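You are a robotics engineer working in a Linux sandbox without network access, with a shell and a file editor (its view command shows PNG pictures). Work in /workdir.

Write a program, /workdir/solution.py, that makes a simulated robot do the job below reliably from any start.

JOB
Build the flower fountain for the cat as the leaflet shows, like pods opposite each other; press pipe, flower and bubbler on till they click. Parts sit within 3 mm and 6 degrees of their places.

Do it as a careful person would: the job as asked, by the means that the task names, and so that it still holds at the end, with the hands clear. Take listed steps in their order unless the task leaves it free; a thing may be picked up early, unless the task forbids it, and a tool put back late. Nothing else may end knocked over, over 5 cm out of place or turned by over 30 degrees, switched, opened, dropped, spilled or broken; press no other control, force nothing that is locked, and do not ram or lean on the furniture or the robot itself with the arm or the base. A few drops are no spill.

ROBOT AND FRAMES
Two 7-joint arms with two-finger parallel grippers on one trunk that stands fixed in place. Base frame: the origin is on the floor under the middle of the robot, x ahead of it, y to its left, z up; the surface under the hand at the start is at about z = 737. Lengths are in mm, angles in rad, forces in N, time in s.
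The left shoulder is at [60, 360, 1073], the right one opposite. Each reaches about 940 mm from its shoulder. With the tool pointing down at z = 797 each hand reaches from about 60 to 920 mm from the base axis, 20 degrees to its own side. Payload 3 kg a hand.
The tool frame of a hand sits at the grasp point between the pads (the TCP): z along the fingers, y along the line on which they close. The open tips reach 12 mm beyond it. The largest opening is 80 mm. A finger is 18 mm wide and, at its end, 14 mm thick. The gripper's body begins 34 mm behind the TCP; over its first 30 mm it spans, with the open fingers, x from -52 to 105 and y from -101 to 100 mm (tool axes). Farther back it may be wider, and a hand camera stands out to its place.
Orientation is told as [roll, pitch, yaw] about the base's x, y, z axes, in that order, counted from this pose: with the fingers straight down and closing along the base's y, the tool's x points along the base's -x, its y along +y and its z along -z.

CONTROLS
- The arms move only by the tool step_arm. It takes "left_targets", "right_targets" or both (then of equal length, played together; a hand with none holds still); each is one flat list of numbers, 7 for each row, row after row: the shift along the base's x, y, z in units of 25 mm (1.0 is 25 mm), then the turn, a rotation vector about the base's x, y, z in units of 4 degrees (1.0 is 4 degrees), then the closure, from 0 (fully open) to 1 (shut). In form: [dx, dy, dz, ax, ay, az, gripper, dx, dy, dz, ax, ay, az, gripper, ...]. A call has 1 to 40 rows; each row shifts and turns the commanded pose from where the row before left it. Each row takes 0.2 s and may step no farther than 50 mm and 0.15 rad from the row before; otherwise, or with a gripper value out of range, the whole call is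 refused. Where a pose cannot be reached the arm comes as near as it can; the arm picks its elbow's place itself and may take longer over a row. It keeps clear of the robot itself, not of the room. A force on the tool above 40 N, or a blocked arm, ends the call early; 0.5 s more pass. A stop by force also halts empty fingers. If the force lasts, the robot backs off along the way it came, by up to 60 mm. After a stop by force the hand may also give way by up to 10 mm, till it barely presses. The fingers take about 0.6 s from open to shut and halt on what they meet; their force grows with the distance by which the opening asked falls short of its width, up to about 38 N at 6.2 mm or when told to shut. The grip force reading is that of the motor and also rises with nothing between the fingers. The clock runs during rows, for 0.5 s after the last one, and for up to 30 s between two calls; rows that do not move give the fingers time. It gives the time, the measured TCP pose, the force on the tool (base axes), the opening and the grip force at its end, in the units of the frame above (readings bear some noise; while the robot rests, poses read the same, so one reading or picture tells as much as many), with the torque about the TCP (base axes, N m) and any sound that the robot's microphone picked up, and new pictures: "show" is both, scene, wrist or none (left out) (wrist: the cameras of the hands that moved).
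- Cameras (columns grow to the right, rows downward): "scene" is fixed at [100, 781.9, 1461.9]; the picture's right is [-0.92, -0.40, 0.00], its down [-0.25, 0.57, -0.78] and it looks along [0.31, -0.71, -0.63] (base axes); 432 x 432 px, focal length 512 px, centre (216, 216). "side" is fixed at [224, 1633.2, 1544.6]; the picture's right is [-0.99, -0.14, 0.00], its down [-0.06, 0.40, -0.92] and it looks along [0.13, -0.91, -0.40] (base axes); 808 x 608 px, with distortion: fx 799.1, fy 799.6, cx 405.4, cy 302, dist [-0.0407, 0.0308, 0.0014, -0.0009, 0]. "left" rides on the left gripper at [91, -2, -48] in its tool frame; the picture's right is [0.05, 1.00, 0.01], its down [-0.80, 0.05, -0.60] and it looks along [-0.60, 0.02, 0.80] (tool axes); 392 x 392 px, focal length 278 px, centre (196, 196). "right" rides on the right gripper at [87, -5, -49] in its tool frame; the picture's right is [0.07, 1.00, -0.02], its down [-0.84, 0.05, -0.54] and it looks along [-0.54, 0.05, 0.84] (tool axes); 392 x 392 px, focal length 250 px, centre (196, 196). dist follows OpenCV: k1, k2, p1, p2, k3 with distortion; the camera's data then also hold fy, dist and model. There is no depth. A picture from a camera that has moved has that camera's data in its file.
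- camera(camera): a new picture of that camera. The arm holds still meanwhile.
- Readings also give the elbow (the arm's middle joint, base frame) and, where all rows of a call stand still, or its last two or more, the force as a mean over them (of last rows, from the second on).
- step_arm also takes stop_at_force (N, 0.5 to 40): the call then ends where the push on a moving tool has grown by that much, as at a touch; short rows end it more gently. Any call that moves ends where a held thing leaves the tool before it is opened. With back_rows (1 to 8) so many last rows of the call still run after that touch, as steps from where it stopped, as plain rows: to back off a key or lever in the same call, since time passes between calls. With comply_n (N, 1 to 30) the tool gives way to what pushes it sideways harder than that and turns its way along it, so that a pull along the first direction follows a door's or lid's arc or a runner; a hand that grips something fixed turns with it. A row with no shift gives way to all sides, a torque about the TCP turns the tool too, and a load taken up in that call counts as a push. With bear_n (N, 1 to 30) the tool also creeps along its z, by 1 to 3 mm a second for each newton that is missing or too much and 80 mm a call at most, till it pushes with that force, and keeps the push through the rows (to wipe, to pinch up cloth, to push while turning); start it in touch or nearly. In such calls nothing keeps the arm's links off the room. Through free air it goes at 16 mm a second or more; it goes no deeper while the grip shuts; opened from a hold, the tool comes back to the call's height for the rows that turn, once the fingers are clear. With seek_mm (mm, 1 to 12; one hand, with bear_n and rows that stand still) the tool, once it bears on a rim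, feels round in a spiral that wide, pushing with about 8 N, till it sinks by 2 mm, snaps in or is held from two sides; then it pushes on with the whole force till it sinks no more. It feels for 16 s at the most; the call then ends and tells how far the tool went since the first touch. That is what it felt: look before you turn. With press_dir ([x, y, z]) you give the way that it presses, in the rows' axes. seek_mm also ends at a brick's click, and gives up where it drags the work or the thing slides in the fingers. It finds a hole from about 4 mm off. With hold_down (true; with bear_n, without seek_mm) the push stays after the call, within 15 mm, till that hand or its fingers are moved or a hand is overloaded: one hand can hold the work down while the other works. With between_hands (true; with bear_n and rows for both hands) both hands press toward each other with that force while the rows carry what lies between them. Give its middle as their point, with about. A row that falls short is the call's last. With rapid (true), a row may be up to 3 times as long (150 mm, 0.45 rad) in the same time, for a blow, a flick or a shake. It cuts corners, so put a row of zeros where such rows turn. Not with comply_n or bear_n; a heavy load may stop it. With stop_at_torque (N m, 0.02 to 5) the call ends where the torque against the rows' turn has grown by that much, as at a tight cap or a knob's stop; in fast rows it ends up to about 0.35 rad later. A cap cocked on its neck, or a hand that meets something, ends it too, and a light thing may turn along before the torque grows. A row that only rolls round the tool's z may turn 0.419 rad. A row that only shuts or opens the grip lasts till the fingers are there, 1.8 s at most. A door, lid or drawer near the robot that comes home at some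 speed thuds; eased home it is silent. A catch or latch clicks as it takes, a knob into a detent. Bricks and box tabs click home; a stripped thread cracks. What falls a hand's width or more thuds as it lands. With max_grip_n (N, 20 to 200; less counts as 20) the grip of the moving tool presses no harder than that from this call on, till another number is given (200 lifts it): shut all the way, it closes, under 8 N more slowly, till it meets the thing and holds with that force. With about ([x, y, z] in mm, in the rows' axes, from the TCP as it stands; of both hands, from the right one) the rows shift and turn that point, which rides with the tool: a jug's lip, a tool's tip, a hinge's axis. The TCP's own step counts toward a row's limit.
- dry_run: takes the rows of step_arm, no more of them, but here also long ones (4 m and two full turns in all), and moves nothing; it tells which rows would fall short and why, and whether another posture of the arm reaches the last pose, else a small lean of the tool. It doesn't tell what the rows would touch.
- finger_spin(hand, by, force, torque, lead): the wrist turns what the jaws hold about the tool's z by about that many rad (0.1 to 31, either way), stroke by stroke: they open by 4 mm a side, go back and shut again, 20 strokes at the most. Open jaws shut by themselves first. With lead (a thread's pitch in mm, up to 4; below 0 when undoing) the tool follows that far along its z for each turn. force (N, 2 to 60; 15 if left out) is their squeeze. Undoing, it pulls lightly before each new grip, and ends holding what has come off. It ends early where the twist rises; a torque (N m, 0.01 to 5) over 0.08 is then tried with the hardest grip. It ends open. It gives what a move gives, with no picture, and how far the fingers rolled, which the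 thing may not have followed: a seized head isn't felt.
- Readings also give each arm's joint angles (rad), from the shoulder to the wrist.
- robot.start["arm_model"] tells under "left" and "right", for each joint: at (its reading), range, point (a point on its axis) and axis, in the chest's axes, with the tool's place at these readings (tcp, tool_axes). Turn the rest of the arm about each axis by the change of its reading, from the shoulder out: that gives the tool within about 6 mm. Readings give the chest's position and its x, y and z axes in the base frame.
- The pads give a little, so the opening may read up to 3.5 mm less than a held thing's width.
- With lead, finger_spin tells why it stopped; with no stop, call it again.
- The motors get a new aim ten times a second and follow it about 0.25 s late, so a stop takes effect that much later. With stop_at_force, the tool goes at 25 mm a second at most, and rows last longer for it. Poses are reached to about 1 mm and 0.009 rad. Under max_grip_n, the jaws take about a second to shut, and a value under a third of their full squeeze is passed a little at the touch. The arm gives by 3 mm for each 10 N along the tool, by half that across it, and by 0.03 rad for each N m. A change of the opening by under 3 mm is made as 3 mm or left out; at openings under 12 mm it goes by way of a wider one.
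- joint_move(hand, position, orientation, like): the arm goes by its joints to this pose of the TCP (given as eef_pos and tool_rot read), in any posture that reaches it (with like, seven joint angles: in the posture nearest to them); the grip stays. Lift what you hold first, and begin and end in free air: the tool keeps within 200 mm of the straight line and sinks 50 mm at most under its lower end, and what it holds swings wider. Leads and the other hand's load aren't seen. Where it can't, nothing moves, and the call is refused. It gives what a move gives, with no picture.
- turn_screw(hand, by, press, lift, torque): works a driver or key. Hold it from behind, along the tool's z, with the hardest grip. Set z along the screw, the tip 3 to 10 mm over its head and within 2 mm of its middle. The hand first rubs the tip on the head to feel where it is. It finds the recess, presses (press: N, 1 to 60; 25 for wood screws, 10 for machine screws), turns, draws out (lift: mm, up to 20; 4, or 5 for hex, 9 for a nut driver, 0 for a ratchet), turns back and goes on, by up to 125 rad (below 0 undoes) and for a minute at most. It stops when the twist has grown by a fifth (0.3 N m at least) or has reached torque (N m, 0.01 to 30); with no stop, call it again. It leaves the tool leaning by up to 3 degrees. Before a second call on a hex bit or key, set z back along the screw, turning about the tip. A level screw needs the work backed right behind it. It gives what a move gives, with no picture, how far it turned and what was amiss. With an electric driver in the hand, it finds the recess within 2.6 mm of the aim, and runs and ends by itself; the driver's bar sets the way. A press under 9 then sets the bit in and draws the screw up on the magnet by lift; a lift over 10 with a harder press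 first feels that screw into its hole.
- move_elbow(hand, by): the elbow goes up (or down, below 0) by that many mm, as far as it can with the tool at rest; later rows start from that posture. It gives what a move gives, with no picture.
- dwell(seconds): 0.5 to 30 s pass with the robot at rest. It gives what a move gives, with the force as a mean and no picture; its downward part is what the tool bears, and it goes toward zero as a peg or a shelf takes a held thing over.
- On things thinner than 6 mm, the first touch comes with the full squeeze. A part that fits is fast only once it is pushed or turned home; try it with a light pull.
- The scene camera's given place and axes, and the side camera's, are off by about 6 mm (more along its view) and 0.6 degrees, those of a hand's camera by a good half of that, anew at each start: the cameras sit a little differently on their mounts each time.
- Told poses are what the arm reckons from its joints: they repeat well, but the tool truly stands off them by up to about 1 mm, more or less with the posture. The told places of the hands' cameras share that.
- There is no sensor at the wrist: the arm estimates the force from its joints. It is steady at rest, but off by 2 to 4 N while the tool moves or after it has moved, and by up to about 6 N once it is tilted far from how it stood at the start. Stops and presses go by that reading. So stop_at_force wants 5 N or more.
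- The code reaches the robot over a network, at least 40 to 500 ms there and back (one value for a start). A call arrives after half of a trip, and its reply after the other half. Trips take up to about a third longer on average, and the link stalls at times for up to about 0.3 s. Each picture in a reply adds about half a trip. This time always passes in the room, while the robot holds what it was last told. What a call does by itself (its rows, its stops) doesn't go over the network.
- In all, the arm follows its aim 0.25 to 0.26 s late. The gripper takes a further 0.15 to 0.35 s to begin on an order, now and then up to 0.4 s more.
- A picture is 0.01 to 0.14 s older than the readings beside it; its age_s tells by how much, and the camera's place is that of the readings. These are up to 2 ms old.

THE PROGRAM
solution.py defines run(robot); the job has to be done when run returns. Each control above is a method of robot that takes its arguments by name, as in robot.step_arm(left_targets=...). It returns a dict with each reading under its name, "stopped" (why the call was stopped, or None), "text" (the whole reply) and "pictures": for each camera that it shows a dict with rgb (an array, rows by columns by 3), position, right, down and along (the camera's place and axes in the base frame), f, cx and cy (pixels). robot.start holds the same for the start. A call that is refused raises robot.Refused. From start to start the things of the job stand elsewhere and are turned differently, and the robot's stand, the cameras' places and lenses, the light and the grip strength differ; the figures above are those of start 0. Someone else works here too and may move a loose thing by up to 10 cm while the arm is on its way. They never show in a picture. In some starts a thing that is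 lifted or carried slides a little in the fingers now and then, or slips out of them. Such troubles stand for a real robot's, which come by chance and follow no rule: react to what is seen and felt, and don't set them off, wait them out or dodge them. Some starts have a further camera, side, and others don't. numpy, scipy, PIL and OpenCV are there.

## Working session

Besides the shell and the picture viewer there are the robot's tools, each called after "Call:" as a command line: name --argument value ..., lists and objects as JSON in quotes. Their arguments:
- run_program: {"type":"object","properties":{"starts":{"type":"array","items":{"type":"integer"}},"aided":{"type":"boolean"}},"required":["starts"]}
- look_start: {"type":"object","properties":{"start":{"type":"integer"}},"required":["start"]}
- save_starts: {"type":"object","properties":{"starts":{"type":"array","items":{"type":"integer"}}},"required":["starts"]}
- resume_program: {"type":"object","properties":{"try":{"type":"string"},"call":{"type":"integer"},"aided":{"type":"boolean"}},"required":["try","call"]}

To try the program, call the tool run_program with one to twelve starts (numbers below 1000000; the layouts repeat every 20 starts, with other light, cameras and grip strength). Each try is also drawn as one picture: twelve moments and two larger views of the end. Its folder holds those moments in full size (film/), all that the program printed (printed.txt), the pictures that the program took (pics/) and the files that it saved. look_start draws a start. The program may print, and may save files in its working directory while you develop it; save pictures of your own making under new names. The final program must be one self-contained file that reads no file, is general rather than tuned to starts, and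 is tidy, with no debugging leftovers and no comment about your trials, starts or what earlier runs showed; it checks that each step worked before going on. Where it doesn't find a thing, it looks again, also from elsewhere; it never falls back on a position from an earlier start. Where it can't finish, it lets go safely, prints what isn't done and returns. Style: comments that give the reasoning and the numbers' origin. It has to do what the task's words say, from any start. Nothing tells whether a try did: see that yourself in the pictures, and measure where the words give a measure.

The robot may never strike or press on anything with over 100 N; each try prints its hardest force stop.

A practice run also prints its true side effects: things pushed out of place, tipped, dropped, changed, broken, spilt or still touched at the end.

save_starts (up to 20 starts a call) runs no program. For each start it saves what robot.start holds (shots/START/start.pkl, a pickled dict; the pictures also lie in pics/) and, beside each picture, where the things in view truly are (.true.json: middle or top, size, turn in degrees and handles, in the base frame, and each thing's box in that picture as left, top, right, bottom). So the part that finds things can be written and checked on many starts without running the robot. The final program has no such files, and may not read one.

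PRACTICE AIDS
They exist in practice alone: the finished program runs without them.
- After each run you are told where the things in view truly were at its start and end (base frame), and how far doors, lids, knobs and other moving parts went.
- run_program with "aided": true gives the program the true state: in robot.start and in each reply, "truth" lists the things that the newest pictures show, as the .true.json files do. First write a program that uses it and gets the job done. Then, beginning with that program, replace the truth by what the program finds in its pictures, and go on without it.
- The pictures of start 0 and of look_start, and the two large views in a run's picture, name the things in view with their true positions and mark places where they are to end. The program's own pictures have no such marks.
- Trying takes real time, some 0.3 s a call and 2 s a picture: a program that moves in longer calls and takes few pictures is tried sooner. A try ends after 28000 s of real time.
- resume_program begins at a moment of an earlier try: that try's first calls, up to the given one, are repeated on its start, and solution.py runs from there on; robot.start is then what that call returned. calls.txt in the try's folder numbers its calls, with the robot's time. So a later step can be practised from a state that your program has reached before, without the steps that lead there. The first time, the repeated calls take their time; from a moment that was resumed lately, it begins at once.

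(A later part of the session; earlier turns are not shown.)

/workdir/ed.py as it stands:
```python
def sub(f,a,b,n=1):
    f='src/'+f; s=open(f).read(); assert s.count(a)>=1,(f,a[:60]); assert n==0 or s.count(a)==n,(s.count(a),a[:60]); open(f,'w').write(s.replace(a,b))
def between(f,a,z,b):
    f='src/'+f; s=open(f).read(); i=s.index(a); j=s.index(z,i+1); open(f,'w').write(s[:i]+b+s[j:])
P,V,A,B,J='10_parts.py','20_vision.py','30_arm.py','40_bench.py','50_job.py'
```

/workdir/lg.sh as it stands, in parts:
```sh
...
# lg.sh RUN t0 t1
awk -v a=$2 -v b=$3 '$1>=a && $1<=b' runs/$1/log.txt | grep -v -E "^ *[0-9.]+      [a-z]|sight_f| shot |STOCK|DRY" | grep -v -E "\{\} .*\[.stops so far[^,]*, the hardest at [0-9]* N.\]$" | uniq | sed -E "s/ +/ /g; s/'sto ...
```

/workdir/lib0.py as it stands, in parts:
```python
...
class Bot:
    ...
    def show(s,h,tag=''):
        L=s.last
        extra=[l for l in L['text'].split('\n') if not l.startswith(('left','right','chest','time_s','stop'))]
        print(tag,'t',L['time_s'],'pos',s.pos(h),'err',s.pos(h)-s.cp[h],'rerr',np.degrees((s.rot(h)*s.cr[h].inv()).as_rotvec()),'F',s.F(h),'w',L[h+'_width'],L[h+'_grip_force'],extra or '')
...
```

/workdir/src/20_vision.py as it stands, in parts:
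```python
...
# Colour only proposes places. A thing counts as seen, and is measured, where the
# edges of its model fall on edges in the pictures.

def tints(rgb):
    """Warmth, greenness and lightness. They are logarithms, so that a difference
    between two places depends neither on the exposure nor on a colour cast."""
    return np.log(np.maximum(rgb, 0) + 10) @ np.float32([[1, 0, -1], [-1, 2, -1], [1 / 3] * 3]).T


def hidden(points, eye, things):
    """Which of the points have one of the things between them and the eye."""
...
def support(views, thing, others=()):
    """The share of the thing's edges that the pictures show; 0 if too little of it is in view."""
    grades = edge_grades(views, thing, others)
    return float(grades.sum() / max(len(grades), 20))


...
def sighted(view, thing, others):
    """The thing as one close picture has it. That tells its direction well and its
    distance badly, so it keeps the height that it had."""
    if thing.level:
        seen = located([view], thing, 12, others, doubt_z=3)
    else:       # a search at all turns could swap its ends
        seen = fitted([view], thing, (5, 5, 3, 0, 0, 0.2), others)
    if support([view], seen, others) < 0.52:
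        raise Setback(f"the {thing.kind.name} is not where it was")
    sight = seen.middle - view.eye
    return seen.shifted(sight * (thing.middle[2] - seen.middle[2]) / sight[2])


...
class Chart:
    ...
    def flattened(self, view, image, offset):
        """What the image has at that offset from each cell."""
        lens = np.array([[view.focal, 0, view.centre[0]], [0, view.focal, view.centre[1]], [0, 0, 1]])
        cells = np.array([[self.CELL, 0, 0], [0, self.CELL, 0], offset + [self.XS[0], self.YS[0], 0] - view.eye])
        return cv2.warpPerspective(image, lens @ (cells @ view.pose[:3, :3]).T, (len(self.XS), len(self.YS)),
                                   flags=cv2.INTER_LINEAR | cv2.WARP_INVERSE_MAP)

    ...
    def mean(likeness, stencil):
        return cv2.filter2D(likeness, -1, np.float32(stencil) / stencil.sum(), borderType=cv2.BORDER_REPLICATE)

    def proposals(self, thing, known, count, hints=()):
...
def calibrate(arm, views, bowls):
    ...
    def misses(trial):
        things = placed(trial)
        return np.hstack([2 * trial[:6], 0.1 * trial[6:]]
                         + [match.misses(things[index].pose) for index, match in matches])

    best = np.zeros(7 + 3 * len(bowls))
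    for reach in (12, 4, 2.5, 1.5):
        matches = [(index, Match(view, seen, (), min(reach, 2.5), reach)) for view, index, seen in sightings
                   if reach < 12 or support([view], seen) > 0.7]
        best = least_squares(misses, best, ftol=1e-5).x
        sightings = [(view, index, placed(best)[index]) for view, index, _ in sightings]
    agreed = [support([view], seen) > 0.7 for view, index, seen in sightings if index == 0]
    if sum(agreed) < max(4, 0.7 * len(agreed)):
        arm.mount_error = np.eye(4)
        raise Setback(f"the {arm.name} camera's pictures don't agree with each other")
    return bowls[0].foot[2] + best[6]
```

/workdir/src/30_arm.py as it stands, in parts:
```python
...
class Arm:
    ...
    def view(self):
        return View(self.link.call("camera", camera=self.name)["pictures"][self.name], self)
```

```bash
cd /workdir && sed -n 1,300p src/50_job.py
```

```text
# ---------------------------------------------------------------- planning

WIDE, NARROW = 14, 7        # how much wider than a part the fingers open to take it, and to let go


@dataclass(eq=False)
class Plan:
    cost: float
    arm: Arm
    part: Thing
    hold: np.ndarray        # the part's pose in tool axes, as the fingers come round it
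    opening: float
    turn: float = None      # of the part in its seat; None if it is only to be set down elsewhere


def squared(kind, hold):
    """The hold once the pads have centred the part and turned two of its sides flat to them, and that turn."""
    sides = np.eye(3) if kind.keyed else np.array([[1, 1, 0], [0, 0, 1]])
    swing = np.cross(hold[:3, :3] @ unit(max(sides * hold[1, :3], key=np.linalg.norm)), [0, 1, 0])
    angle = math.asin(np.linalg.norm(swing))
    part = Thing(kind, nudge([0, 0, 0, *angle * unit(swing)]) @ hold)
    return part.shifted([0, -part.middle[1], 0]).pose, angle


def slope_of(part, yaw):
    """The pitch at which a hand with that yaw is in line with the part."""
    return math.atan2(part.pose[:3, 2] @ heading(yaw), part.pose[2, 2])


def tip_reach(lean):
    """From the TCP to the farthest corner of a fingertip, which ends 12 mm beyond it and is 18 mm wide."""
    return 12 * math.cos(lean) + 9 * abs(math.sin(lean))


def grips(part, sides, higher=0.0):
    """Ways to take a part that leave its seat free for it, as (cost, stance, opening)."""
    kind = part.kind
    for side in turns(sides):
        across = part.pose[:3, :3] @ heading(side + TURN / 4)
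        yaw = math.atan2(across[1], across[0]) - TURN / 4
        for lean in np.radians(kind.leans):
            point = 3 * math.sin(lean) * heading(side) + UP * (kind.tip_height + higher + tip_reach(lean))
            stance = np.array([*moved(part.pose, point), yaw, slope_of(part, yaw) + lean])
            yield 4 * abs(lean), stance, kind.grip_width + WIDE


def makeshift_grips(part):
    """Ways to take a part that will do to move it, also where it lies askew or in a tight place."""
    kind, floor = part.kind, part.corners[:, 2].min()
    if kind in BOWLS:       # by the hub's top, over the cups
        yield from grips(part, 24, 5)
        return
    yield from grips(part, kind.grip_sides)
    relief, handiest = Relief([part], floor), max(kind.height / 2, kind.tip_height)
    heights = [handiest] + [6, 32, 88] * (kind is PIPE)
    yaws = turns(24, part.yaw if part.level else math.atan2(part.pose[1, 2], part.pose[0, 2]))
    for height, yaw in itertools.product(heights, yaws):
        point, across = moved(part.pose, UP * height), heading(yaw + TURN / 4)
        opening = 2 * abs((part.corners - point) @ across).max() + NARROW
        by_its_ends = abs(part.pose[:3, 2] @ across) > 0.7
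        for pitch, depth, aside in itertools.product(np.radians((-20, 0, 20, 35, 48)), (14, 7, 2), (0, -8, 8)):
            x, y, _ = point + (aside + 3 * math.sin(pitch)) * heading(yaw)
            stance = np.array([x, y, max(point[2] - depth, floor + 2.5) + tip_reach(pitch), yaw, pitch])
            if opening > FULL_OPENING or relief.lift_needed(moved(tool_pose(stance), HAND_SKIN), 3) > -1:
                continue
            # Over the table the hand can pitch from -20 to 50 degrees; the rest of a tilt stays.
            stays = max(by_its_ends * TURN / 4, abs(wrapped(pitch - slope_of(part, yaw) - 15 * DEG)) - 35 * DEG)
            unsure = (14 - depth + abs(aside)) / 2 + abs(height - handiest) / 8
            yield 10 * stays + 2 * abs(pitch) + unsure, stance, opening


def plans(bench, arms, part, makeshift=False):
    """All ways to bring the part into its seat, or with makeshift only to pick it up."""
    kind, relief, known = part.kind, bench.relief(part), {}

    def cost(arm, stance, *openings):
        key = (arm.name, *openings, *np.round(tool_pose(stance) * [50, 50, 50, 1]).ravel())
        if key not in known:
            known[key] = max(arm.strain(stance), arm.strain(at_height(stance, bench.table + 190)))
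            if known[key] < math.inf:
                known[key] += relief.crowding(moved(tool_pose(stance), hand_skin(*map(round, openings))))
        return known[key]

    seats = [] if makeshift else [(turn, bench.seat(turn).pose) for turn in bench.seat_turns()]
    found = []
    for grip_cost, pick, opening in makeshift_grips(part) if makeshift else grips(part, kind.grip_sides):
        hold = np.linalg.inv(tool_pose(pick)) @ part.pose
        held, askew = squared(kind, hold)
        if opening > FULL_OPENING or askew > (46 if makeshift else 10) * DEG:
            continue
        closed = min(opening - WIDE, np.ptp(moved(held, kind.corners)[:, 1]))
        sweep = np.linspace(closed, opening, math.ceil((opening - closed) / 14.5) + 1)
        for arm in arms:
            twist = arm.polar(pick)[3]
            pick_cost = grip_cost + 10 * askew + cost(arm, pick, *sweep) + 0.05 * abs(twist)
            if makeshift:
                found.append(Plan(pick_cost, arm, part, hold, opening))
            for turn, pose in seats if pick_cost < math.inf else ():
                place = stance_for(held, pose)
                place_cost = cost(arm, place, kind.grip_width + NARROW) + 0.1 * abs(arm.polar(place)[3] - twist)
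                found.append(Plan(pick_cost + place_cost, arm, part, hold, opening, turn))
    return [plan for plan in found if plan.cost < math.inf]


def ways_to_set_down(bench, arm):
    """Stances that put the held part on the table, the best first, each with how the part will then be.

    What can't be stood up in one go is laid at the smallest tilt at which it rests.
    """
    held, kind, relief = arm.held, arm.held.kind, bench.relief()
    skin, axes = hand_skin(round(arm.width) + WIDE), (FINGERS_DOWN @ held.pose)[:3, :3]
    upright = -math.atan2(axes[0, 2], axes[2, 2])
    pitches = [upright] if kind in BOWLS else [upright, *np.radians(range(-30, 85, 6)),
        *(wrapped(upright + side * lie * DEG) for lie in kind.lies for side in (-1, 1))]
    spots, ways = bench.free_spots(kind)[:50], []
    for pitch, yaw in itertools.product(pitches, turns(12)):
        tool = tool_pose([0, 0, 0, yaw, pitch])
        part, hand = Thing(kind, tool @ held.pose), moved(tool, skin)
        tilt, lowest = part.tilt / DEG, np.append(part.middle[:2], part.corners[:, 2].min())
        rests = 0 if tilt <= kind.steady else min(kind.lies, key=lambda lie: abs(lie - tilt))
        righting = (tilt - rests) * DEG * unit(np.cross(part.pose[:3, 2], UP))
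        after = Thing(kind, nudge([0, 0, 0, *righting]) @ part.pose)
        # To get over its edge the collar needs so level a hand that it is let go a little over the table.
        hover = np.clip(lowest[2] - hand[:, 2].min() + 4, 0, 30) * (kind is COLLAR)
        points = np.vstack([hand, part.corners[::4] + 6 * UP])
        for rank, spot in enumerate(spots if abs(pitch) < 85 * DEG else []):
            stance = np.array([*spot - lowest + hover * UP, yaw, pitch])
            cost = max(arm.strain(stance), arm.strain(raised(stance, 120)))
            if cost < math.inf:
                cost += relief.crowding(points + stance[:3]) + 0.1 * rank + 0.3 * hover
                cost += 10 * (rests > 0) + 0.1 * rests + 0.12 * abs(tilt - rests)
                ways.append((cost, stance, after.laid(spot)))
    return [way[1:] for way in sorted(ways, key=lambda way: way[0]) if way[0] < math.inf]


def route(bench, arm, end):
    """Stops that take the hand over all things to the end, within the arm's reach all the way."""
    start, relief, skin = arm.stance, bench.relief(), arm.skin()
    # Someone may have moved a thing unseen: a load stays above all low parts,
    # and an empty hand on a long way above the pipe too.
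    if arm.held:
        floor = bench.table + 50 + start[2] - moved(arm.pose, skin)[:, 2].min()
    else:
        floor = bench.table + (130 if math.dist(start[:2], end[:2]) > 100 else 0)
    # Far out or close in the wrist can't twist freely; it does so at an easier distance.
    for radius in (None, 560, 620, 480, 400):
        corners = [start, *(arm.at_radius(s, radius) for s in (start, end) if radius), end]
        legs = [arm.path(a, b, 12, 0.12) for a, b in zip(corners, corners[1:])]
        way = [start] + sum(legs, [])
        needs = [s[2] + relief.lift_needed(moved(tool_pose(s), skin), 15) + 12 for s in way]
        # It climbs only where it must, so that what slips doesn't fall far.
        level = max(start[2], floor, needs[0])
        stops, strains = [at_height(start, level)], []
        for before, here, need in zip(way, way[1:], needs[1:]):
            if need > level + 2:
                stops += [at_height(before, level), at_height(before, max(needs))]
                level = max(needs)
            strains.append(arm.strain(at_height(here, level)))
            if any(here is leg[-1] for leg in legs):
                stops.append(at_height(here, level))
        # The arm may start at the edge of its range, but is not to come back to it.
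        if math.inf not in itertools.dropwhile(math.isinf, strains) and arm.reaches(stops + [end]):
            return stops + [end]
    return None


# ----------------------------------------------------------------- the job

class Builder:
    SURVEY_HEIGHT = 1060        # the fingertips clear the leaflet on any table
    # Two rounds of (x, y to the hand's own side, yaw to that side, pitch), each covering the table.
    SURVEYS = [[(480, 430, 0, 0.55), (480, 130, 0, 0.55), (600, 130, 0, 0.1), (600, 430, 0, 0.1)],
               [(420, 560, 0.3, 0.3), (380, 150, -0.4, 0.2), (630, 160, -0.4, 0.4), (640, 520, 0, 0.4)]]
    TRIES = 14                  # for one step

    def __init__(self, robot):
        self.link = Link(robot)
        self.arms = [Arm(self.link, name) for name in ("left", "right")]
        self.bench = Bench()
        self.calibrated = False
        self.surveys = 0
        self.tried = []         # plans for the present step

    # -- moving about

    def travel(self, arm, *ends):
        """Goes to the first of these stances that the arm can get to, and tells which that was."""
        for index, end in enumerate(ends):
            stops = route(self.bench, arm, end)
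            if stops:
                arm.go(stops, 28 if arm.held else 45)
                if not arm.held:
                    arm.lift_elbow()
                return index
        raise Setback(f"the {arm.name} arm finds no way")

    def withdraw(self, arm):
        """Straight up, till the hand could open wide without touching anything."""
        skin = moved(arm.pose, np.vstack([hand_skin(FULL_OPENING), arm.skin()]))
        rise = self.bench.relief().lift_needed(skin, 15) + 25
        if rise > 0:
            if arm.held:
                arm.ease()
            arm.go([raised(arm.stance, rise)], 15)

    def park(self, arm):
        """High at its own end of the table, out of the other arm's way, with the camera facing the work."""
        x, y, _ = arm.shoulder + 450 * heading(0.6 * arm.side)
        stance = np.array([x, y, self.bench.table + 270, -1.0 * arm.side, 0])
        if math.dist(stance[:3], arm.stance[:3]) > 10:
            self.travel(arm, stance)
            arm.unwind()

    def make_room_for(self, arm):
        self.park(self.arms[arm is self.arms[0]])

    def clear_stance(self, stance, relief, floor):
        """The stance, raised till the open hand has room and the TCP is that far over the table."""
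        rise = relief.lift_needed(moved(tool_pose(stance), hand_skin(FULL_OPENING)), 15) + 15
        return raised(stance, max(0, rise, self.bench.table + floor - stance[2]))

    # -- looking

    def look(self, arm, point, distance, like, sight=UP):
        """A picture of the point from about that direction, with the hand turned about like that.

        From above, an error in height does not shift what is measured; and in a like
        posture the arm's own errors are the same as at the work, and cancel.
        """
        relief, options = self.bench.relief(), []
        for twist, pitch, aside in itertools.product(turns(12), {like[4], 0, 0.3, 0.55}, (0, 0.2)):
            stance = stance_to_see(point, like[3] + twist, pitch, distance, np.clip(pitch, 0.38, 0.62) + aside)
            clear = self.clear_stance(stance, relief, 70)
            askew = np.linalg.norm(unit(moved(tool_pose(clear), CAMERA) - point) - unit(sight))
            options.append((0.7 * abs(wrapped(twist)) + abs(pitch - like[4]) + 2 * askew + 4 * askew ** 2
                            + 0.4 * arm.strain(clear) + (clear[2] - stance[2]) / 30, clear))
        options.sort(key=lambda option: option[0])
        arm.opening = FULL_OPENING
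        self.travel(arm, *[stance for cost, stance in options[:8] if cost < math.inf])
        return arm.view()

    def tour(self, arm, stances):
        """Pictures from those of the stances that the arm can get to."""
        for stance in stances:
            stops = route(self.bench, arm, stance)
            if stops:
                arm.go(stops)
                arm.lift_elbow()
                yield arm.view()

    def survey(self):
        """Pictures of the whole table, from other places than the last time."""
        places = self.SURVEYS[self.surveys % len(self.SURVEYS)]
        self.surveys += 1
        rounds = {arm: [np.array([x, arm.side * y, self.SURVEY_HEIGHT, arm.side * yaw, pitch])
                        for x, y, yaw, pitch in places] for arm in self.arms}
        for arm in self.arms:
            self.withdraw(arm)
            if not self.bench.scenery:
                arm.go([at_height(arm.stance, self.SURVEY_HEIGHT)])
            arm.opening = FULL_OPENING
            self.travel(arm, rounds[arm][0])
        return [view for arm in self.arms for view in self.tour(arm, rounds[arm])]

    def calibration_stances(self, arm, bowl):
        """Twists tell the camera's place across the tool from the bowl's, and leans its place along it."""
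        relief, stances = self.bench.relief(), []
        for twist, pitch, distance in ((-1.5, 0, 180), (-1.5, 0.5, 210), (0, -0.2, 240), (0, 0.5, 210),
                                       (1.5, 0.5, 210), (1.5, 0, 180), (3, 0, 180), (3, 0.6, 210)):
            yaw = arm.bearing(bowl.foot) - arm.side * twist
            stances.append(self.clear_stance(stance_to_see(bowl.middle, yaw, pitch, distance, 0.5), relief, 130))
        return [stance for stance in stances if arm.strain(stance) < 2]

    def calibrate(self, survey):
        bench, tables = self.bench, []
        bowls = bench.fountain + bench.loose
        for bowl in bowls:
            bowl.pose[2, 3] = bench.table
        for arm in self.arms:
            self.make_room_for(arm)
            bowls.sort(key=lambda bowl: -len(self.calibration_stances(arm, bowl)))
            views = [view for view in survey if view.arm is arm]
            views += self.tour(arm, self.calibration_stances(arm, bowls[0]))
            tables.append(calibrate(arm, views, bowls))
        bench.table, self.calibrated = float(np.mean(tables)), True

    def take_stock(self):
        """Finds all things anew; if some are missing, with more pictures from elsewhere."""
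        bench, views = self.bench, []
        for _ in self.SURVEYS:
            views += self.survey()
            if not self.calibrated:
                bench.find_bowls(views)
                self.calibrate(views)
            bench.find_bowls(views)
            bench.find_small_parts(views)
            if len(bench.loose) == len(bench.steps_left):
                break
        for _ in range(4):
            if all([self.examine(part) for part in bench.loose[:] if part.kind in bench.upset]):
```

```bash
cd /workdir && sed -n 300,570p src/50_job.py; cat src/dev.py
```

```text
            if all([self.examine(part) for part in bench.loose[:] if part.kind in bench.upset]):
                return
            bench.find_small_parts(views)
        raise Setback("what looked like a part is something else")

    def look_round(self, arm, part):
        """Three close pictures of a part: aslant, from above, and aslant from the other side."""
        bearing, distance = arm.bearing(part.middle), max(180, 2.4 * part.kind.radius)
        side = math.copysign(1.5, arm.polar(arm.stance)[3])
        return [self.look(arm, part.middle, distance, [0, 0, 0, bearing + twist, 0],
                          UP - 0.4 * abs(twist) * heading(bearing + twist)) for twist in (side, 0, -side)]

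    def examine(self, part):
        """Finds how a part lies that may have fallen; tells whether it is that part at all."""
        bench, others = self.bench, self.bench.things(part)
        arm = min(self.arms, key=lambda a: abs(math.dist(a.shoulder[:2], part.foot[:2]) - 500))
        self.make_room_for(arm)
        views = self.look_round(arm, part)
        seen = tumbled(views, part, others)
        if support(views, seen, others) < 0.5 or not bench.plausible(seen, part):
            bench.loose.remove(part)
            bench.mirages.append(part)
            return False
        part.pose = seen.pose
        return True

    def check_hold(self, arm, view):
        """Sees whether the held part has slid in the fingers; a change must fit clearly better to count."""
        kind, others = arm.held.kind, self.bench.things()
        shape = kind
        if kind is FOAM:        # squashed by the grip
            shape = replace(kind, solids=[kind.corners * [1, (arm.width + 1) / kind.grip_width, 1]], marks=[])
        best = Thing(shape, arm.pose @ arm.held.pose)
        axes = frame(arm.stance[:3], arm.stance[3])
        slid = scanned([view], [best], np.outer(np.arange(-10, 2, 0.5), UP), others)
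        turning = 0.1 if kind.symmetry else 0
        # Unmoved but for the camera's error; slid down and turned; moved in every way that the pads allow.
        fits = [fitted([view], start, spread, others, axes, reaches)
                for start, spread, reaches in ((best, (0.1, 0.1, 0.1, 0, 0, 0), (2,)),
                                               (slid, (0.1, 0.1, 5, 0, 0, turning), (6, 4, 2.5, 1.5)),
                                               (slid, (3, 0.1, 5, 0, 0.1, turning), (9, 6, 4, 2.5, 1.5)))]
        seen = likeliest([view], fits, others, 0.15)
        if seen is not fits[0]:
            arm.held = Thing(kind, np.linalg.inv(arm.pose) @ seen.pose)

    # -- handling

    def pick_up(self, plan):
        """Tells whether the part was taken; if it is not quite where the plan has it, it is left."""
        bench, arm, part, kind = self.bench, plan.arm, plan.part, plan.part.kind
        others, planned = bench.things(part), stance_for(plan.hold, part.pose)
        above = self.look(arm, part.middle, max(140, 2.3 * kind.radius, 1.8 * kind.height), planned)
        part.pose = sighted(above, part, others).pose
        stance = stance_for(plan.hold, part.pose)
        if math.dist(stance[:3], planned[:3]) > 4 or abs(wrapped(stance[3] - planned[3])) > 6 * DEG:
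            return False

        arm.opening = plan.opening
        self.travel(arm, at_height(stance, part.corners[:, 2].max() + 26))
        near = arm.view()
        seen = fitted([above, near], part, (2, 2, 2, 0, 0, 0.05 * (kind.symmetry > 0)), others,
                      reaches=(8, 4, 2.5, 1.5))
        if support([near], seen, others) < 0.25:    # bare wood gives up to 0.2
            raise Setback(f"the {kind.name} is not where it was")
        part.pose = seen.pose
        stance = stance_for(plan.hold, part.pose)
        arm.settle(at_height(stance, arm.stance[2]))
        if arm.feel_down(stance[2]) and arm.stance[2] > stance[2] + 3:
            raise Setback(f"the fingers met something on their way to the {kind.name}")

        arm.shut(20 if kind is FOAM else 200)
        # The pads give by up to 3.5 mm and foam by 10; a makeshift grip turns the part to a flat side.
        least = 6 if plan.turn is None else kind.grip_width - (12 if kind is FOAM else 5)
        most = plan.opening - NARROW + 2 if plan.turn is None else kind.grip_width + 2
        if not least < arm.width < most:
            arm.let_go(plan.opening)
            raise Setback(f"the grip missed the {kind.name}", upset=part)
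        hold = plan.hold.copy()
        hold[:3, 3] = moved(np.linalg.inv(arm.pose), part.foot)
        arm.held, arm.held_width = Thing(kind, squared(kind, hold)[0]), arm.width
        bench.loose.remove(part)
        arm.go([raised(arm.stance, 25)], 10)
        return True

    def set_down(self, arm):
        """Puts the held part on the table, if possible where it can be taken straight to its seat."""
        bench, kind = self.bench, arm.held.kind
        self.withdraw(arm)
        ways = ways_to_set_down(bench, arm)

        def onward_cost(way):
            return min((plan.cost for plan in plans(bench, self.arms, way[1])), default=math.inf)

        if kind is bench.steps_left[0]:
            ways = sorted(ways[:300:min(13, len(ways) // 20 + 1)], key=onward_cost)[:2] + ways
        stance, part = ways[self.travel(arm, *[raised(stance, 50) for stance, _ in ways[:10]])]
        room = moved(tool_pose(stance), HAND_SKIN)[:, 2].min() - bench.table
        if arm.feel_down(stance[2] - min(20, room - 1)) and arm.stance[2] > stance[2] + 12:
            bench.scenery.append(arm.load)      # stands for whatever is in the way
            raise Setback(f"the table is not free for the {kind.name}")
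        arm.let_go(arm.width + WIDE + 8 * (kind is FOAM))
        bench.loose.append(part)
        self.withdraw(arm)
        if kind in bench.upset and not self.examine(part):
            raise Setback(f"the {kind.name} has rolled off", upset=bench.mirages.pop())

    def insert(self, arm, seat):
        """Feels the held part into its seat, presses it home if it clicks, and lets go."""
        bench, kind = self.bench, seat.kind

        def gap():
            return arm.load.foot[2] - seat.foot[2]

        # Above all that is built, the camera has a free view of the part and of the fountain.
        top = max(thing.corners[:, 2].max() for thing in bench.fountain)
        self.travel(arm, raised(stance_for(arm.held.pose, seat.pose), top + 16 - seat.foot[2]))
        view, bowl = arm.view(), bench.built(*BOWLS)[-1]
        self.check_hold(arm, view)
        if kind not in BOWLS:       # those fill the picture
            others = bench.things(bowl) + [arm.load]
            if support([view], fitted([view], bowl, (2, 2, 2, 0, 0, 0.02), others), others) < 0.45:
                raise Setback("the fountain is not where it was")
        home, lead = stance_for(arm.held.pose, seat.pose), kind.entry - kind.seat + 7
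        arm.go([at_height(home, arm.stance[2])], 10)
        if arm.feel_down(home[2] + lead):
            raise Setback(f"the {kind.name} met something above its seat")
        arm.settle(at_height(home, arm.stance[2]), arm.held.foot)

        # Chamfers let a part sink up to 5 mm before it catches; a smaller gap is a slide in the
        # fingers that went unseen, or the 1.5 mm of a click. Seeking then would drag the fountain.
        clicks, caught = self.link.clicks, np.clip(kind.entry - kind.seat - 5, 2.5 + 1.5 * kind.clicks, 8)
        for _ in range(3):          # what goes over the pipe may catch on its top and on its shoulder
            arm.feel_down(home[2] - 8)
            before = gap()
            for options in ({}, {"seek_mm": 3}):
                if gap() > max(caught, before - 2) and self.link.clicks == clicks:
                    arm.press(12, **options)
            if not caught < gap() < before - 2:
                break
            arm.ease()
        if gap() > 9:
            raise Setback(f"the {kind.name} does not go in")
        for force in (20, 30, 30):  # push fits take up to about 25 N
            if kind.clicks and self.link.clicks == clicks:
                arm.press(force)
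        if kind.clicks and self.link.clicks == clicks:
            raise Setback(f"the {kind.name} does not click")
        arm.let_go(kind.grip_width + NARROW)
        bench.fountain.append(seat)
        self.withdraw(arm)

    def confirm(self, arm):
        """Looks whether the last part still sits in its seat now that it is let go."""
        bench, part = self.bench, self.bench.fountain[-1]
        try:
            views, others = self.look_round(arm, part), bench.things(part)
            bench.sight_fountain(views[1])
            seated = fitted(views, part, (1, 1, 0.5, 0, 0, 0.05 * (part.kind.symmetry > 0)), others)
            seen = likeliest(views, [seated, located(views, part, 4, others, doubt_z=8)], others, 0.07)
            if support(views, seen, others) < 0.5 or math.dist(seen.foot, part.foot) > 3:
                raise Setback(f"the {part.kind.name} does not sit right")
        except Setback as setback:
            bench.loose.append(bench.fountain.pop())
            setback.upset = part
            raise

    # -- the steps

    def choose(self, parts):
        """The best plan for one of these parts, but rather not one that has been tried."""
        def merit(plan):
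            return plan.cost + sum(2 * (plan.arm is old.arm) * (
                np.allclose(plan.hold[:3, :3], old.hold[:3, :3], atol=0.2) + 0.5) for old in self.tried)

        # Straight to its seat; else to a better place; else its nearest neighbour out of the way.
        neighbours = sorted((thing for thing in self.bench.loose if thing not in parts),
                            key=lambda thing: math.dist(thing.middle, parts[0].middle) - thing.kind.radius)
        close = [thing for thing in neighbours[:1]
                 if math.dist(thing.middle, parts[0].middle) < thing.kind.radius + 50]
        for movable, makeshift in ((parts, False), (parts, True), (close, True)):
            found = [plan for part in movable for plan in plans(self.bench, self.arms, part, makeshift)]
            if found:
                return min(found, key=merit)
        self.bench.mirages += parts
        raise Setback(f"no hand can get at the {parts[0].kind.name}")

    def try_step(self):
        """Builds the next part in, or brings it nearer to that."""
        bench, kind = self.bench, self.bench.steps_left[0]
        parts = [thing for thing in bench.loose if thing.kind is kind]
        if not parts:
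            raise Setback(f"no {kind.name} is to be seen")
        nearest = min(parts, key=lambda part: math.dist(part.foot, bench.seat().foot))
        if math.dist(nearest.foot, bench.seat().foot) < 3 and nearest.tilt < 6 * DEG and not kind.clicks:
            bench.loose.remove(nearest)
            bench.fountain.append(nearest)
            return
        if math.dist(nearest.foot[:2], bench.guide.foot[:2]) < BASIN.radius:     # it is in the way there
            parts = [nearest]
        plan = self.choose(parts)
        arm = plan.arm
        self.tried.append(plan)
        self.make_room_for(arm)
        if plan.turn is not None:
            point = bench.fountain[0].foot + UP * min(kind.entry, 110)
            like = stance_for(plan.hold, bench.seat(plan.turn).pose)
            bench.sight_fountain(self.look(arm, point, 170 if kind.entry < 110 else 140, like))
        if not self.pick_up(plan):
            self.tried.pop()
        elif plan.turn is None:
            self.set_down(arm)
        else:
            self.insert(arm, bench.seat(plan.turn))
            if not kind.clicks:
                self.confirm(arm)

    def free_hands(self):
        for arm in self.arms:
            if arm.held:
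                self.set_down(arm)

    def build(self):
        bench, tries, stale = self.bench, 0, True
        while bench.steps_left and tries < self.TRIES:
            left = len(bench.steps_left)
            try:
                if stale:
                    self.free_hands()
                    self.take_stock()
                stale = False
                self.try_step()
            except Setback as setback:
                print(f"Looking again: {setback}.")
                if setback.upset:
                    bench.note_upset(setback.upset)
                elif tries and bench.fountain and bench.steps_left[0] not in bench.upset:
                    bench.note_upset(bench.seat())      # a plain look did not help
                stale = True
            tries += 1
            if len(bench.steps_left) < left:
                tries, self.tried = 0, []

    def finish(self):
        """Leaves the hands empty and clear, and tells how far the job got."""
        for arm in self.arms:
            try:
                if arm.held:        # lowered till it rests on something, it can't fall
                    arm.feel_down(self.bench.table)
                    arm.let_go(arm.width + WIDE)
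                self.withdraw(arm)
                self.park(arm)
            except Setback as setback:
                print(f"The {arm.name} hand stays where it is: {setback}.")
        if self.bench.steps_left:
            print("Not built in:", ", ".join(kind.name for kind in self.bench.steps_left))
        else:
            print("The fountain is built.")


def run(robot):
    builder = Builder(robot)
    try:
        builder.build()
    finally:
        builder.finish()

# ======================= DEV ONLY
import pickle,builtins,sys,time,traceback
np.set_printoptions(precision=1,suppress=True,linewidth=200)
LOG=[];SHOTS=[];D=dict(b=None,truth=[],all={})
def log(*a): LOG.append('%6.1f '%(D['b'].link.readings['time_s'] if D['b'] else 0)+' '.join(map(str,a)))
def print(*a): log('PRINT',*a); builtins.print('%.0f'%D['b'].link.readings['time_s'],*[str(x)[:140].replace('Looking again: ','') for x in a])
NAMES={'fountain pump':PUMP,'pump foam block':FOAM,'riser pipe':PIPE,'filter carrier':CARRIER,'charcoal pod':CHARCOAL,'resin pod':RESIN,'drinking dish':DISH,'leaf collar':COLLAR,'flower spout':FLOWER,'spout bubbler':BUBBLER,'fountain basin':BASIN,'fountain leaflet':LEAFLET}
def terr(t,T=None):
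    C=[w for w in (T or D['truth']) if w['name'] in NAMES and NAMES[w['name']].name==t.kind.name]
    if not C: return f'{t.kind.name} at {t.foot} yaw {t.yaw/DEG:.0f} tilt {t.tilt/DEG:.0f}'
    w=min(C,key=lambda w:math.dist(w['centre'],t.middle)); c=np.array(w['centre'])-2.4*heading(w['yaw']*DEG)*(t.kind is COLLAR)
    return f"{t.kind.name} err {t.middle-c} dyaw {wrapped(t.yaw-w['yaw']*DEG,TURN/(t.kind.symmetry or 9999))/DEG:.1f} tilt {t.tilt/DEG:.0f}/{w['tilt']}"
_call=Link.call
def call(self,control,**a):
    r=_call(self,control,**a)
    if control=='camera':
        D['truth']=r.get('truth',[]); arm=[x for x in D['b'].arms if x.name==a['camera']][0]; p=dict(r['pictures'][arm.name]); p['png']=cv2.imencode('.png',p.pop('rgb'))[1]
        tag=[f.name for f in traceback.extract_stack() if f.name in('survey','calibrate','examine','pick_up','insert','confirm','try_step','set_down')][-1]
        p.update(tag=tag,hand=arm.name,truth=D['truth'],tool=arm.pose,w=arm.width,t=self.readings['time_s'],n=len(D['b'].bench.fountain)-1,held=arm.held and (arm.held.kind.name,arm.held.pose),things=[(t.kind.name,t.pose.copy()) for t in D['b'].bench.things()],table=D['b'].bench.table)
        SHOTS.append(p); log('  shot',len(SHOTS)-1,tag,arm.name,arm.stance[:3],arm.stance[3:]/DEG,'J',arm.reading('joint angles')[:3])
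    elif control=='move_elbow': log('  ELBOW',a['hand'],r[a['hand']+'_joint angles'],r[a['hand']+'_elbow'],r['stopped'] or '')
    elif control=='dry_run':
        if 'fall short' in r['text']: log('  DRY',r['text'][:200])
    else:
        ex=[l[:120] for l in r['text'].split('\n') if l and not l.startswith(('left','right','chest','time_s'))]
        opt={k:v for k,v in a.items() if 'targets' not in k and k!='press_dir'}
        if ex or opt:
            h='left' if 'left_targets' in a else 'right'; log('  ',h,opt,r[h+'_eef_pos'],'F',r[h+'_contact_force'],'w',r[h+'_width'],['touch' if 'as much as' in e else e for e in ex] or '')
    return r
Link.call=call
_support=support
def support(views,thing,others=()):
    s=_support(views,thing,others); f=sys._getframe(1).f_code.co_name
    if f=='likeliest' and sys._getframe(1).f_locals['margin']: f=sys._getframe(2).f_code.co_name
    if f in('sighted','pick_up','insert','confirm','examine','check_hold'): log('    SUP',f,'%.2f'%s,terr(thing))
    return s
def wrap(cls,name,after=None,before=None):
    f=getattr(cls,name)
    def g(self,*a,**k):
        if before: before(self,*a)
        r=f(self,*a,**k)
        if after: after(self,r,*a)
        return r
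    setattr(cls,name,g)
def stock(s,r):
    T=[t for p in [p for p in SHOTS if p['tag']=='survey'][-8:] for t in p['truth']]
    log('STOCK table %.1f'%s.bench.table,[a.mount_error[:3,3] for a in s.arms])
    for t in s.bench.things()[:-1]: log('    ',terr(t,T))
wrap(Builder,'take_stock',stock)
wrap(Builder,'choose',lambda s,p,*a: log('PLAN',p.part.kind.name,p.arm.name,'cost %.1f'%p.cost,'RELAY' if p.turn is None else '',p.part.foot,stance_for(p.hold,p.part.pose)[3:]/DEG))
wrap(Builder,'insert',None,lambda s,arm,seat: log('  SEAT',seat.foot,'home z %.1f'%stance_for(arm.held.pose,seat.pose)[2]))
#EXTRA
def run(robot):
    t0=time.process_time(); b=D['b']=Builder(robot)
    try:
        try: b.build()
        finally: b.finish()
    except Exception: builtins.print(traceback.format_exc()[-900:]); log(traceback.format_exc())
    log('cpu',time.process_time()-t0)
    for p in SHOTS: p['mount']=[a.mount_error for a in b.arms if a.name==p['hand']][0]
    pickle.dump(SHOTS,open('shots.pkl','wb')); open('log.txt','w').write('\n'.join(LOG)+'\n')
```

```bash
cd /workdir && cp -r src src_026 && cat > e.py <<'EOF'
from ed import *
# ---- vision
sub(V,'''# edges of its model fall on edges in the pictures.

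def tints''','''# edges of its model fall on edges in the pictures.

# Shares of a model's edges that the pictures must show.
FAINT = 0.25        # more than bare wood gives by chance
SHOWN = 0.5         # shade, and backdrops of its own colour, hide up to half of a thing's edges
CRISP = 0.7         # good enough to calibrate on


def tints''')
sub(V,"if support([view], seen, others) < 0.52:","if support([view], seen, others) < SHOWN:")
sub(V,"if reach < 12 or support([view], seen) > 0.7]","if reach < 12 or support([view], seen) > CRISP]")
sub(V,"agreed = [support([view], seen) > 0.7 for","agreed = [support([view], seen) > CRISP for")
sub(V,'''        cells = np.array([[self.CELL, 0, 0], [0, self.CELL, 0], offset + [self.XS[0], self.YS[0], 0] - view.eye])
''','''        first = offset + [self.XS[0], self.YS[0], 0] - view.eye
        cells = np.array([[self.CELL, 0, 0], [0, self.CELL, 0], first])
''')
sub(V,'''        return cv2.filter2D(likeness, -1, np.float32(stencil) / stencil.sum(), borderType=cv2.BORDER_REPLICATE)
''','''        weights = np.float32(stencil) / stencil.sum()
        return cv2.filter2D(likeness, -1, weights, borderType=cv2.BORDER_REPLICATE)
''')
EOF
python e.py; grep -n "SUP sighted" runs/0{17,19,22,23,25}*/log.txt | awk '{for(i=1;i<=NF;i++) if($i=="sighted"){ if ($(i+1)<0.62 && $(i+1)>0.35) print $0}}' | cut -c1-170 | sort -k5,5 | head -60
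```

```text
runs/025_start166/log.txt:147: 451.0     SUP sighted 0.55 pipe err [-0.7 -0.7 -0.7] dyaw 0.0 tilt 0/0
runs/025_start168/log.txt:179: 506.8     SUP sighted 0.55 pipe err [-12.3 -30.    3.8] dyaw 0.0 tilt 90/90
runs/023_start161/log.txt:166: 468.3     SUP sighted 0.59 pipe err [0.2 0.5 0.7] dyaw 0.0 tilt 115/115
runs/025_start171/log.txt:151: 494.4     SUP sighted 0.60 pipe err [ 0.1 -0.5 -0.1] dyaw 0.0 tilt 99/99
```

```bash
cd /workdir && ls runs | sed 's/_start.*//' | sort | uniq -c | tail -15; for k in sighted insert confirm pick_up; do echo == $k; grep -H "SUP $k" runs/0{17,19,22,23,25}*/log.txt | sed -E 's/runs\/([^/]*)\/log.txt: *([0-9.]+) +SUP [a-z_]+ ([0-9.]+)/\3 \1 \2/' | sort -n | head -24 | cut -c1-130; done
```

```text
      8 014
      1 015
      4 016
     10 017
      8 018
     11 019
      8 020
      8 021
     10 022
      8 023
      1 024
      8 025
      1 026
      1 027
      1 028
== sighted
0.13 025_start166 595.4 resin pod err [25.9 45.5 -3.4] dyaw 0.0 tilt 0/0
0.55 025_start166 451.0 pipe err [-0.7 -0.7 -0.7] dyaw 0.0 tilt 0/0
0.55 025_start168 506.8 pipe err [-12.3 -30.    3.8] dyaw 0.0 tilt 90/90
0.59 023_start161 468.3 pipe err [0.2 0.5 0.7] dyaw 0.0 tilt 115/115
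0.60 025_start171 494.4 pipe err [ 0.1 -0.5 -0.1] dyaw 0.0 tilt 99/99
0.62 025_start167 454.0 pipe err [1.  0.6 0.2] dyaw -0.0 tilt 90/90
0.63 025_start162 832.6 filter carrier err [0.1 0.2 0.7] dyaw -0.2 tilt 0/0
0.64 023_start144 706.0 pipe err [-0.  -0.8 -3.7] dyaw 0.0 tilt 180/180
0.65 023_start163 686.8 filter carrier err [0.3 0.  0.6] dyaw -0.0 tilt 0/0
0.66 023_start148 714.6 filter carrier err [ 0.6 -0.2 -0. ] dyaw 0.4 tilt 0/0
0.66 023_start149 1118.1 filter carrier err [0.4 0.5 1.9] dyaw -0.5 tilt 0/0
0.66 023_start149 543.9 pipe err [-0.1 -0.5 -1.5] dyaw -0.0 tilt 0/0
0.66 025_start166 788.5 filter carrier err [-0.3 -0.3 -0.2] dyaw -0.0 tilt 0/0
0.66 025_start167 645.7 pipe err [0.  0.7 0. ] dyaw -0.0 tilt 0/0
0.67 022_start154 676.5 filter carrier err [-0.2 -0.1 -0.3] dyaw 0.4 tilt 0/0
0.67 023_start149 1023.0 filter carrier err [ 0.3 -0.1  1.9] dyaw -0.5 tilt 0/0
0.67 023_start160 1150.1 filter carrier err [-1.4  1.4  0.1] dyaw 0.3 tilt 0/0
0.67 023_start161 1366.4 filter carrier err [-0.1 -0.3 -0. ] dyaw -0.2 tilt 0/0
0.68 022_start150 725.5 filter carrier err [ 0.4 -0.7 -0.1] dyaw -0.3 tilt 0/0
0.68 022_start153 607.3 filter carrier err [0.4 0.4 0.6] dyaw -0.5 tilt 0/0
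0.68 022_start159 610.4 filter carrier err [ 0.9 -0.  -0.1] dyaw 0.0 tilt 0/0
0.68 023_start160 948.0 filter carrier err [-0.8  1.3  0.5] dyaw 0.2 tilt 0/0
0.68 023_start161 1273.7 filter carrier err [ 0.1 -0.2 -0.5] dyaw 0.1 tilt 0/0
0.68 025_start160 990.4 filter carrier err [-0.3  0.8  1.4] dyaw 0.1 tilt 0/0
== insert
0.63 017_start109 179.8 basin err [-0.4  0.7 -0.3] dyaw 0.6 tilt 0/0
0.65 019_start136 928.8 filter carrier err [ 0.5  0.4 -0.3] dyaw -0.0 tilt 0/0
0.66 019_start122 739.3 drinking dish err [0.8 0.4 0.7] dyaw -0.0 tilt 0/0
0.67 019_start122 793.5 drinking dish err [0.7 1.  0.7] dyaw -0.1 tilt 0/0
0.68 019_start136 636.9 basin err [ 0.2  1.  -0.3] dyaw -0.4 tilt 0/0
0.70 019_start125 892.3 drinking dish err [-0.4 -0.4  0.5] dyaw -0.1 tilt 0/0
0.71 017_start110 255.8 basin err [-1.   0.7 -1.6] dyaw 0.4 tilt 0/0
0.71 019_start125 270.9 basin err [-0.7 -1.1  0.5] dyaw -0.3 tilt 0/0
0.72 017_start100 422.7 filter carrier err [-1.2  0.2  0.1] dyaw -0.4 tilt 0/0
0.73 017_start110 196.6 basin err [-0.2 -0.3 -1.6] dyaw -0.2 tilt 0/0
0.73 019_start125 686.4 filter carrier err [ 0.  -0.4  0.5] dyaw -0.0 tilt 0/0
0.73 019_start136 875.6 filter carrier err [ 0.7  1.6 -0.3] dyaw 0.1 tilt 0/0
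0.74 017_start101 532.5 filter carrier err [ 0.4 -0.3 -0.3] dyaw 0.3 tilt 0/0
0.74 017_start107 603.0 filter carrier err [ 0.3 -0.3 -0.3] dyaw 0.2 tilt 0/0
0.74 022_start150 692.1 filter carrier err [ 0.2 -0.7 -0. ] dyaw -0.3 tilt 0/0
0.74 023_start160 918.6 filter carrier err [-1.3  1.5  0.6] dyaw 0.2 tilt 0/0
0.75 017_start111 634.8 filter carrier err [ 0.3  0.5 -0.8] dyaw -0.4 tilt 0/0
0.75 019_start138 624.9 filter carrier err [ 0.6 -1.2 -0.1] dyaw 0.0 tilt 0/0
0.75 023_start161 1249.1 filter carrier err [-0.  -0.4  0. ] dyaw -0.1 tilt 0/0
0.75 023_start163 560.9 filter carrier err [-0.2 -0.5  0.4] dyaw -0.3 tilt 0/0
0.75 025_start166 755.3 filter carrier err [-0.1 -0.5  0.1] dyaw 0.3 tilt 0/0
0.75 025_start168 1157.6 filter carrier err [ 1.4 -0.   1.2] dyaw 0.3 tilt 0/0
0.76 019_start122 633.6 filter carrier err [0.3 0.9 0.7] dyaw -0.2 tilt 0/0
0.76 019_start133 690.6 filter carrier err [-0.2  0.1  0.2] dyaw -0.3 tilt 0/0
== confirm
0.60 023_start165 1883.0 leaf collar err [-0.  -0.8  4.7] dyaw -0.1 tilt 0/180
0.61 023_start165 1396.5 leaf collar err [-0.5 -0.4  5.3] dyaw -0.1 tilt 0/180
0.63 022_start157 551.0 charcoal pod err [ 0.3  0.5 -0.4] dyaw -0.0 tilt 0/0
0.63 023_start163 526.1 charcoal pod err [0.1 0.7 0.1] dyaw -0.0 tilt 0/0
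0.64 017_start101 389.2 charcoal pod err [ 0.3  0.5 -0.7] dyaw 0.0 tilt 0/0
0.64 017_start101 389.2 charcoal pod err [ 0.3  0.5 -0.7] dyaw 0.0 tilt 0/0
0.64 017_start101 389.2 charcoal pod err [ 0.3  0.5 -0.9] dyaw 0.0 tilt 0/0
0.65 025_start162 354.4 foam block err [ 0.4 -0.7  0.4] dyaw 0.8 tilt 0/0
0.67 019_start136 769.1 charcoal pod err [ 0.3  0.3 -0.1] dyaw -0.0 tilt 0/0
0.67 019_start136 769.1 charcoal pod err [ 0.3  0.3 -0.1] dyaw -0.0 tilt 0/0
0.67 019_start136 769.1 charcoal pod err [ 0.3  0.3 -0.1] dyaw -0.0 tilt 0/0
0.67 019_start138 429.6 charcoal pod err [ 0.6 -1.4 -0.6] dyaw 0.0 tilt 0/0
0.67 019_start138 429.6 charcoal pod err [ 0.6 -1.4 -0.6] dyaw 0.0 tilt 0/0
0.67 019_start138 429.6 charcoal pod err [ 0.6 -1.4 -0.7] dyaw 0.0 tilt 0/0
0.68 019_start122 607.8 charcoal pod err [0.  0.6 0.1] dyaw 0.0 tilt 0/0
0.68 022_start151 415.1 charcoal pod err [0.6 0.2 0. ] dyaw 0.0 tilt 0/0
0.68 022_start156 417.8 charcoal pod err [-0.2  0.5 -0.1] dyaw -0.0 tilt 0/0
0.69 019_start122 607.8 charcoal pod err [-0.1  0.5  0.4] dyaw 0.0 tilt 0/0
0.69 019_start122 607.8 charcoal pod err [-0.1  0.5  0.4] dyaw 0.0 tilt 0/0
0.70 019_start134 434.1 charcoal pod err [-0.2  0.2 -0.2] dyaw -0.0 tilt 0/0
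0.70 019_start134 434.1 charcoal pod err [-0.2  0.2 -0.2] dyaw -0.0 tilt 0/0
0.70 019_start134 434.1 charcoal pod err [-0.2  0.2 -0.3] dyaw -0.0 tilt 0/0
0.71 017_start101 500.8 charcoal pod err [-0.6 -0.  -0.3] dyaw -0.0 tilt 0/0
0.71 017_start101 500.8 charcoal pod err [-0.6 -0.  -0.3] dyaw -0.0 tilt 0/0
== pick_up
0.00 023_start149 1762.2 bubbler err [-0.3 -0.9  2.6] dyaw -0.0 tilt 135/127
0.01 023_start149 1659.6 bubbler err [-0.2 -0.8  2.8] dyaw 0.0 tilt 135/127
0.05 019_start138 558.2 resin pod err [-16.1  41.   -0.1] dyaw 0.0 tilt 0/0
0.06 017_start110 551.3 resin pod err [ 27.  -74.6  -1.6] dyaw -0.0 tilt 0/0
0.08 017_start107 710.2 leaf collar err [-41.4 -75.1   1.1] dyaw 0.9 tilt 0/0
0.10 019_start139 264.0 foam block err [ 2.5 31.9 -0.2] dyaw -66.2 tilt 0/0
0.12 017_start105 232.7 foam block err [-93.2   3.5  -2.3] dyaw -15.8 tilt 0/0
0.14 019_start135 111.5 pump err [-36.8  26.5  -0.2] dyaw -0.5 tilt 0/0
0.18 019_start137 343.7 filter carrier err [ 65.9 -20.1  -0.4] dyaw -0.0 tilt 0/0
0.42 023_start165 1848.1 leaf collar at [559.6 115.  747.1] yaw 39 tilt 6
0.46 023_start160 1582.0 bubbler err [ 0.8 -0.6 -1.4] dyaw -0.0 tilt 0/57
0.47 022_start156 738.8 leaf collar err [-0.5 -0.1  0.7] dyaw -0.0 tilt 0/0
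0.49 023_start165 1362.6 leaf collar err [-0.1 -0.6  4.1] dyaw -0.3 tilt 1/180
0.55 023_start165 1988.0 leaf collar err [-0.3 -0.6  0.3] dyaw -0.2 tilt 180/180
0.56 025_start169 934.7 bubbler err [-0.8 -0.8  0.5] dyaw 0.0 tilt 90/90
0.58 019_start136 616.5 pipe err [1.2 0.1 0.4] dyaw -0.0 tilt 0/0
0.58 025_start168 510.1 pipe err [-13.6 -32.5   3.9] dyaw 0.0 tilt 90/90
0.58 025_start168 596.8 pipe err [ 0.3  0.1 -0.6] dyaw -0.0 tilt 90/90
0.59 023_start148 1529.9 bubbler err [-0.3 -0.   0.6] dyaw -0.0 tilt 180/180
0.61 022_start156 833.2 bubbler err [ 0.5 -0.2 -1.6] dyaw 0.0 tilt 0/0
0.61 023_start161 470.1 pipe err [0.2 0.4 0.7] dyaw 0.0 tilt 115/115
0.61 023_start165 1504.2 leaf collar err [-0.6 -0.4 -0.1] dyaw -0.1 tilt 180/180
0.62 023_start148 1404.8 bubbler err [-0.   0.2  0.2] dyaw 0.0 tilt 180/180
0.62 023_start149 1994.6 bubbler at [471.9 -29.3 753.6] yaw 180 tilt 180
```

```bash
cd /workdir && k=insert; grep -H "SUP $k" runs/*/log.txt | sed -E 's/runs\/([^/]*)\/log.txt: *([0-9.]+) +SUP [a-z_]+ ([0-9.]+)/\3 \1 \2/' | sort -n | head -14 | cut -c1-130; grep -h "PRINT" runs/0{17,19,22}*/log.txt | sed -E 's/^ *[0-9.]+ //' | sort | uniq -c
```

```text
0.46 020_start141 383.5 basin err [-0.   3.   0.5] dyaw 0.5 tilt 0/0
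0.57 020_start119 1030.2 filter carrier err [ 0.3 -1.2 -0.2] dyaw -0.6 tilt 0/0
0.62 020_start141 245.4 basin err [-1.2  1.7  0.5] dyaw 1.0 tilt 0/0
0.63 017_start109 179.8 basin err [-0.4  0.7 -0.3] dyaw 0.6 tilt 0/0
0.64 020_start118 605.9 basin err [-0.   0.2 -0.1] dyaw 0.3 tilt 0/0
0.64 020_start119 918.0 filter carrier err [-0.5 -1.3 -0.2] dyaw -0.6 tilt 0/0
0.65 019_start136 928.8 filter carrier err [ 0.5  0.4 -0.3] dyaw -0.0 tilt 0/0
0.66 019_start122 739.3 drinking dish err [0.8 0.4 0.7] dyaw -0.0 tilt 0/0
0.67 019_start122 793.5 drinking dish err [0.7 1.  0.7] dyaw -0.1 tilt 0/0
0.67 020_start117 380.5 basin err [ 1.4 -0.1 -0.1] dyaw -0.1 tilt 0/0
0.67 020_start118 555.4 basin err [ 0.4  0.1 -0.1] dyaw 0.0 tilt 0/0
0.67 020_start141 292.2 basin err [-0.8  0.9  0.5] dyaw 0.1 tilt 0/0
0.68 019_start136 636.9 basin err [ 0.2  1.  -0.3] dyaw -0.4 tilt 0/0
0.68 020_start117 1615.7 filter carrier err [ 0.9 -1.3 -0.1] dyaw -0.6 tilt 0/0
      1 PRINT Looking again: the bubbler slipped out of the fingers.
      1 PRINT Looking again: the drinking dish slipped out of the fingers.
      1 PRINT Looking again: the filter carrier is not where it was.
      2 PRINT Looking again: the filter carrier slipped out of the fingers.
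      2 PRINT Looking again: the foam block is not where it was.
      1 PRINT Looking again: the leaf collar is not where it was.
      1 PRINT Looking again: the pipe slipped out of the fingers.
      1 PRINT Looking again: the pump is not where it was.
      1 PRINT Looking again: the pump slipped out of the fingers.
      2 PRINT Looking again: the resin pod is not where it was.
      1 PRINT Looking again: the resin pod slipped out of the fingers.
     31 PRINT The fountain is built.
```

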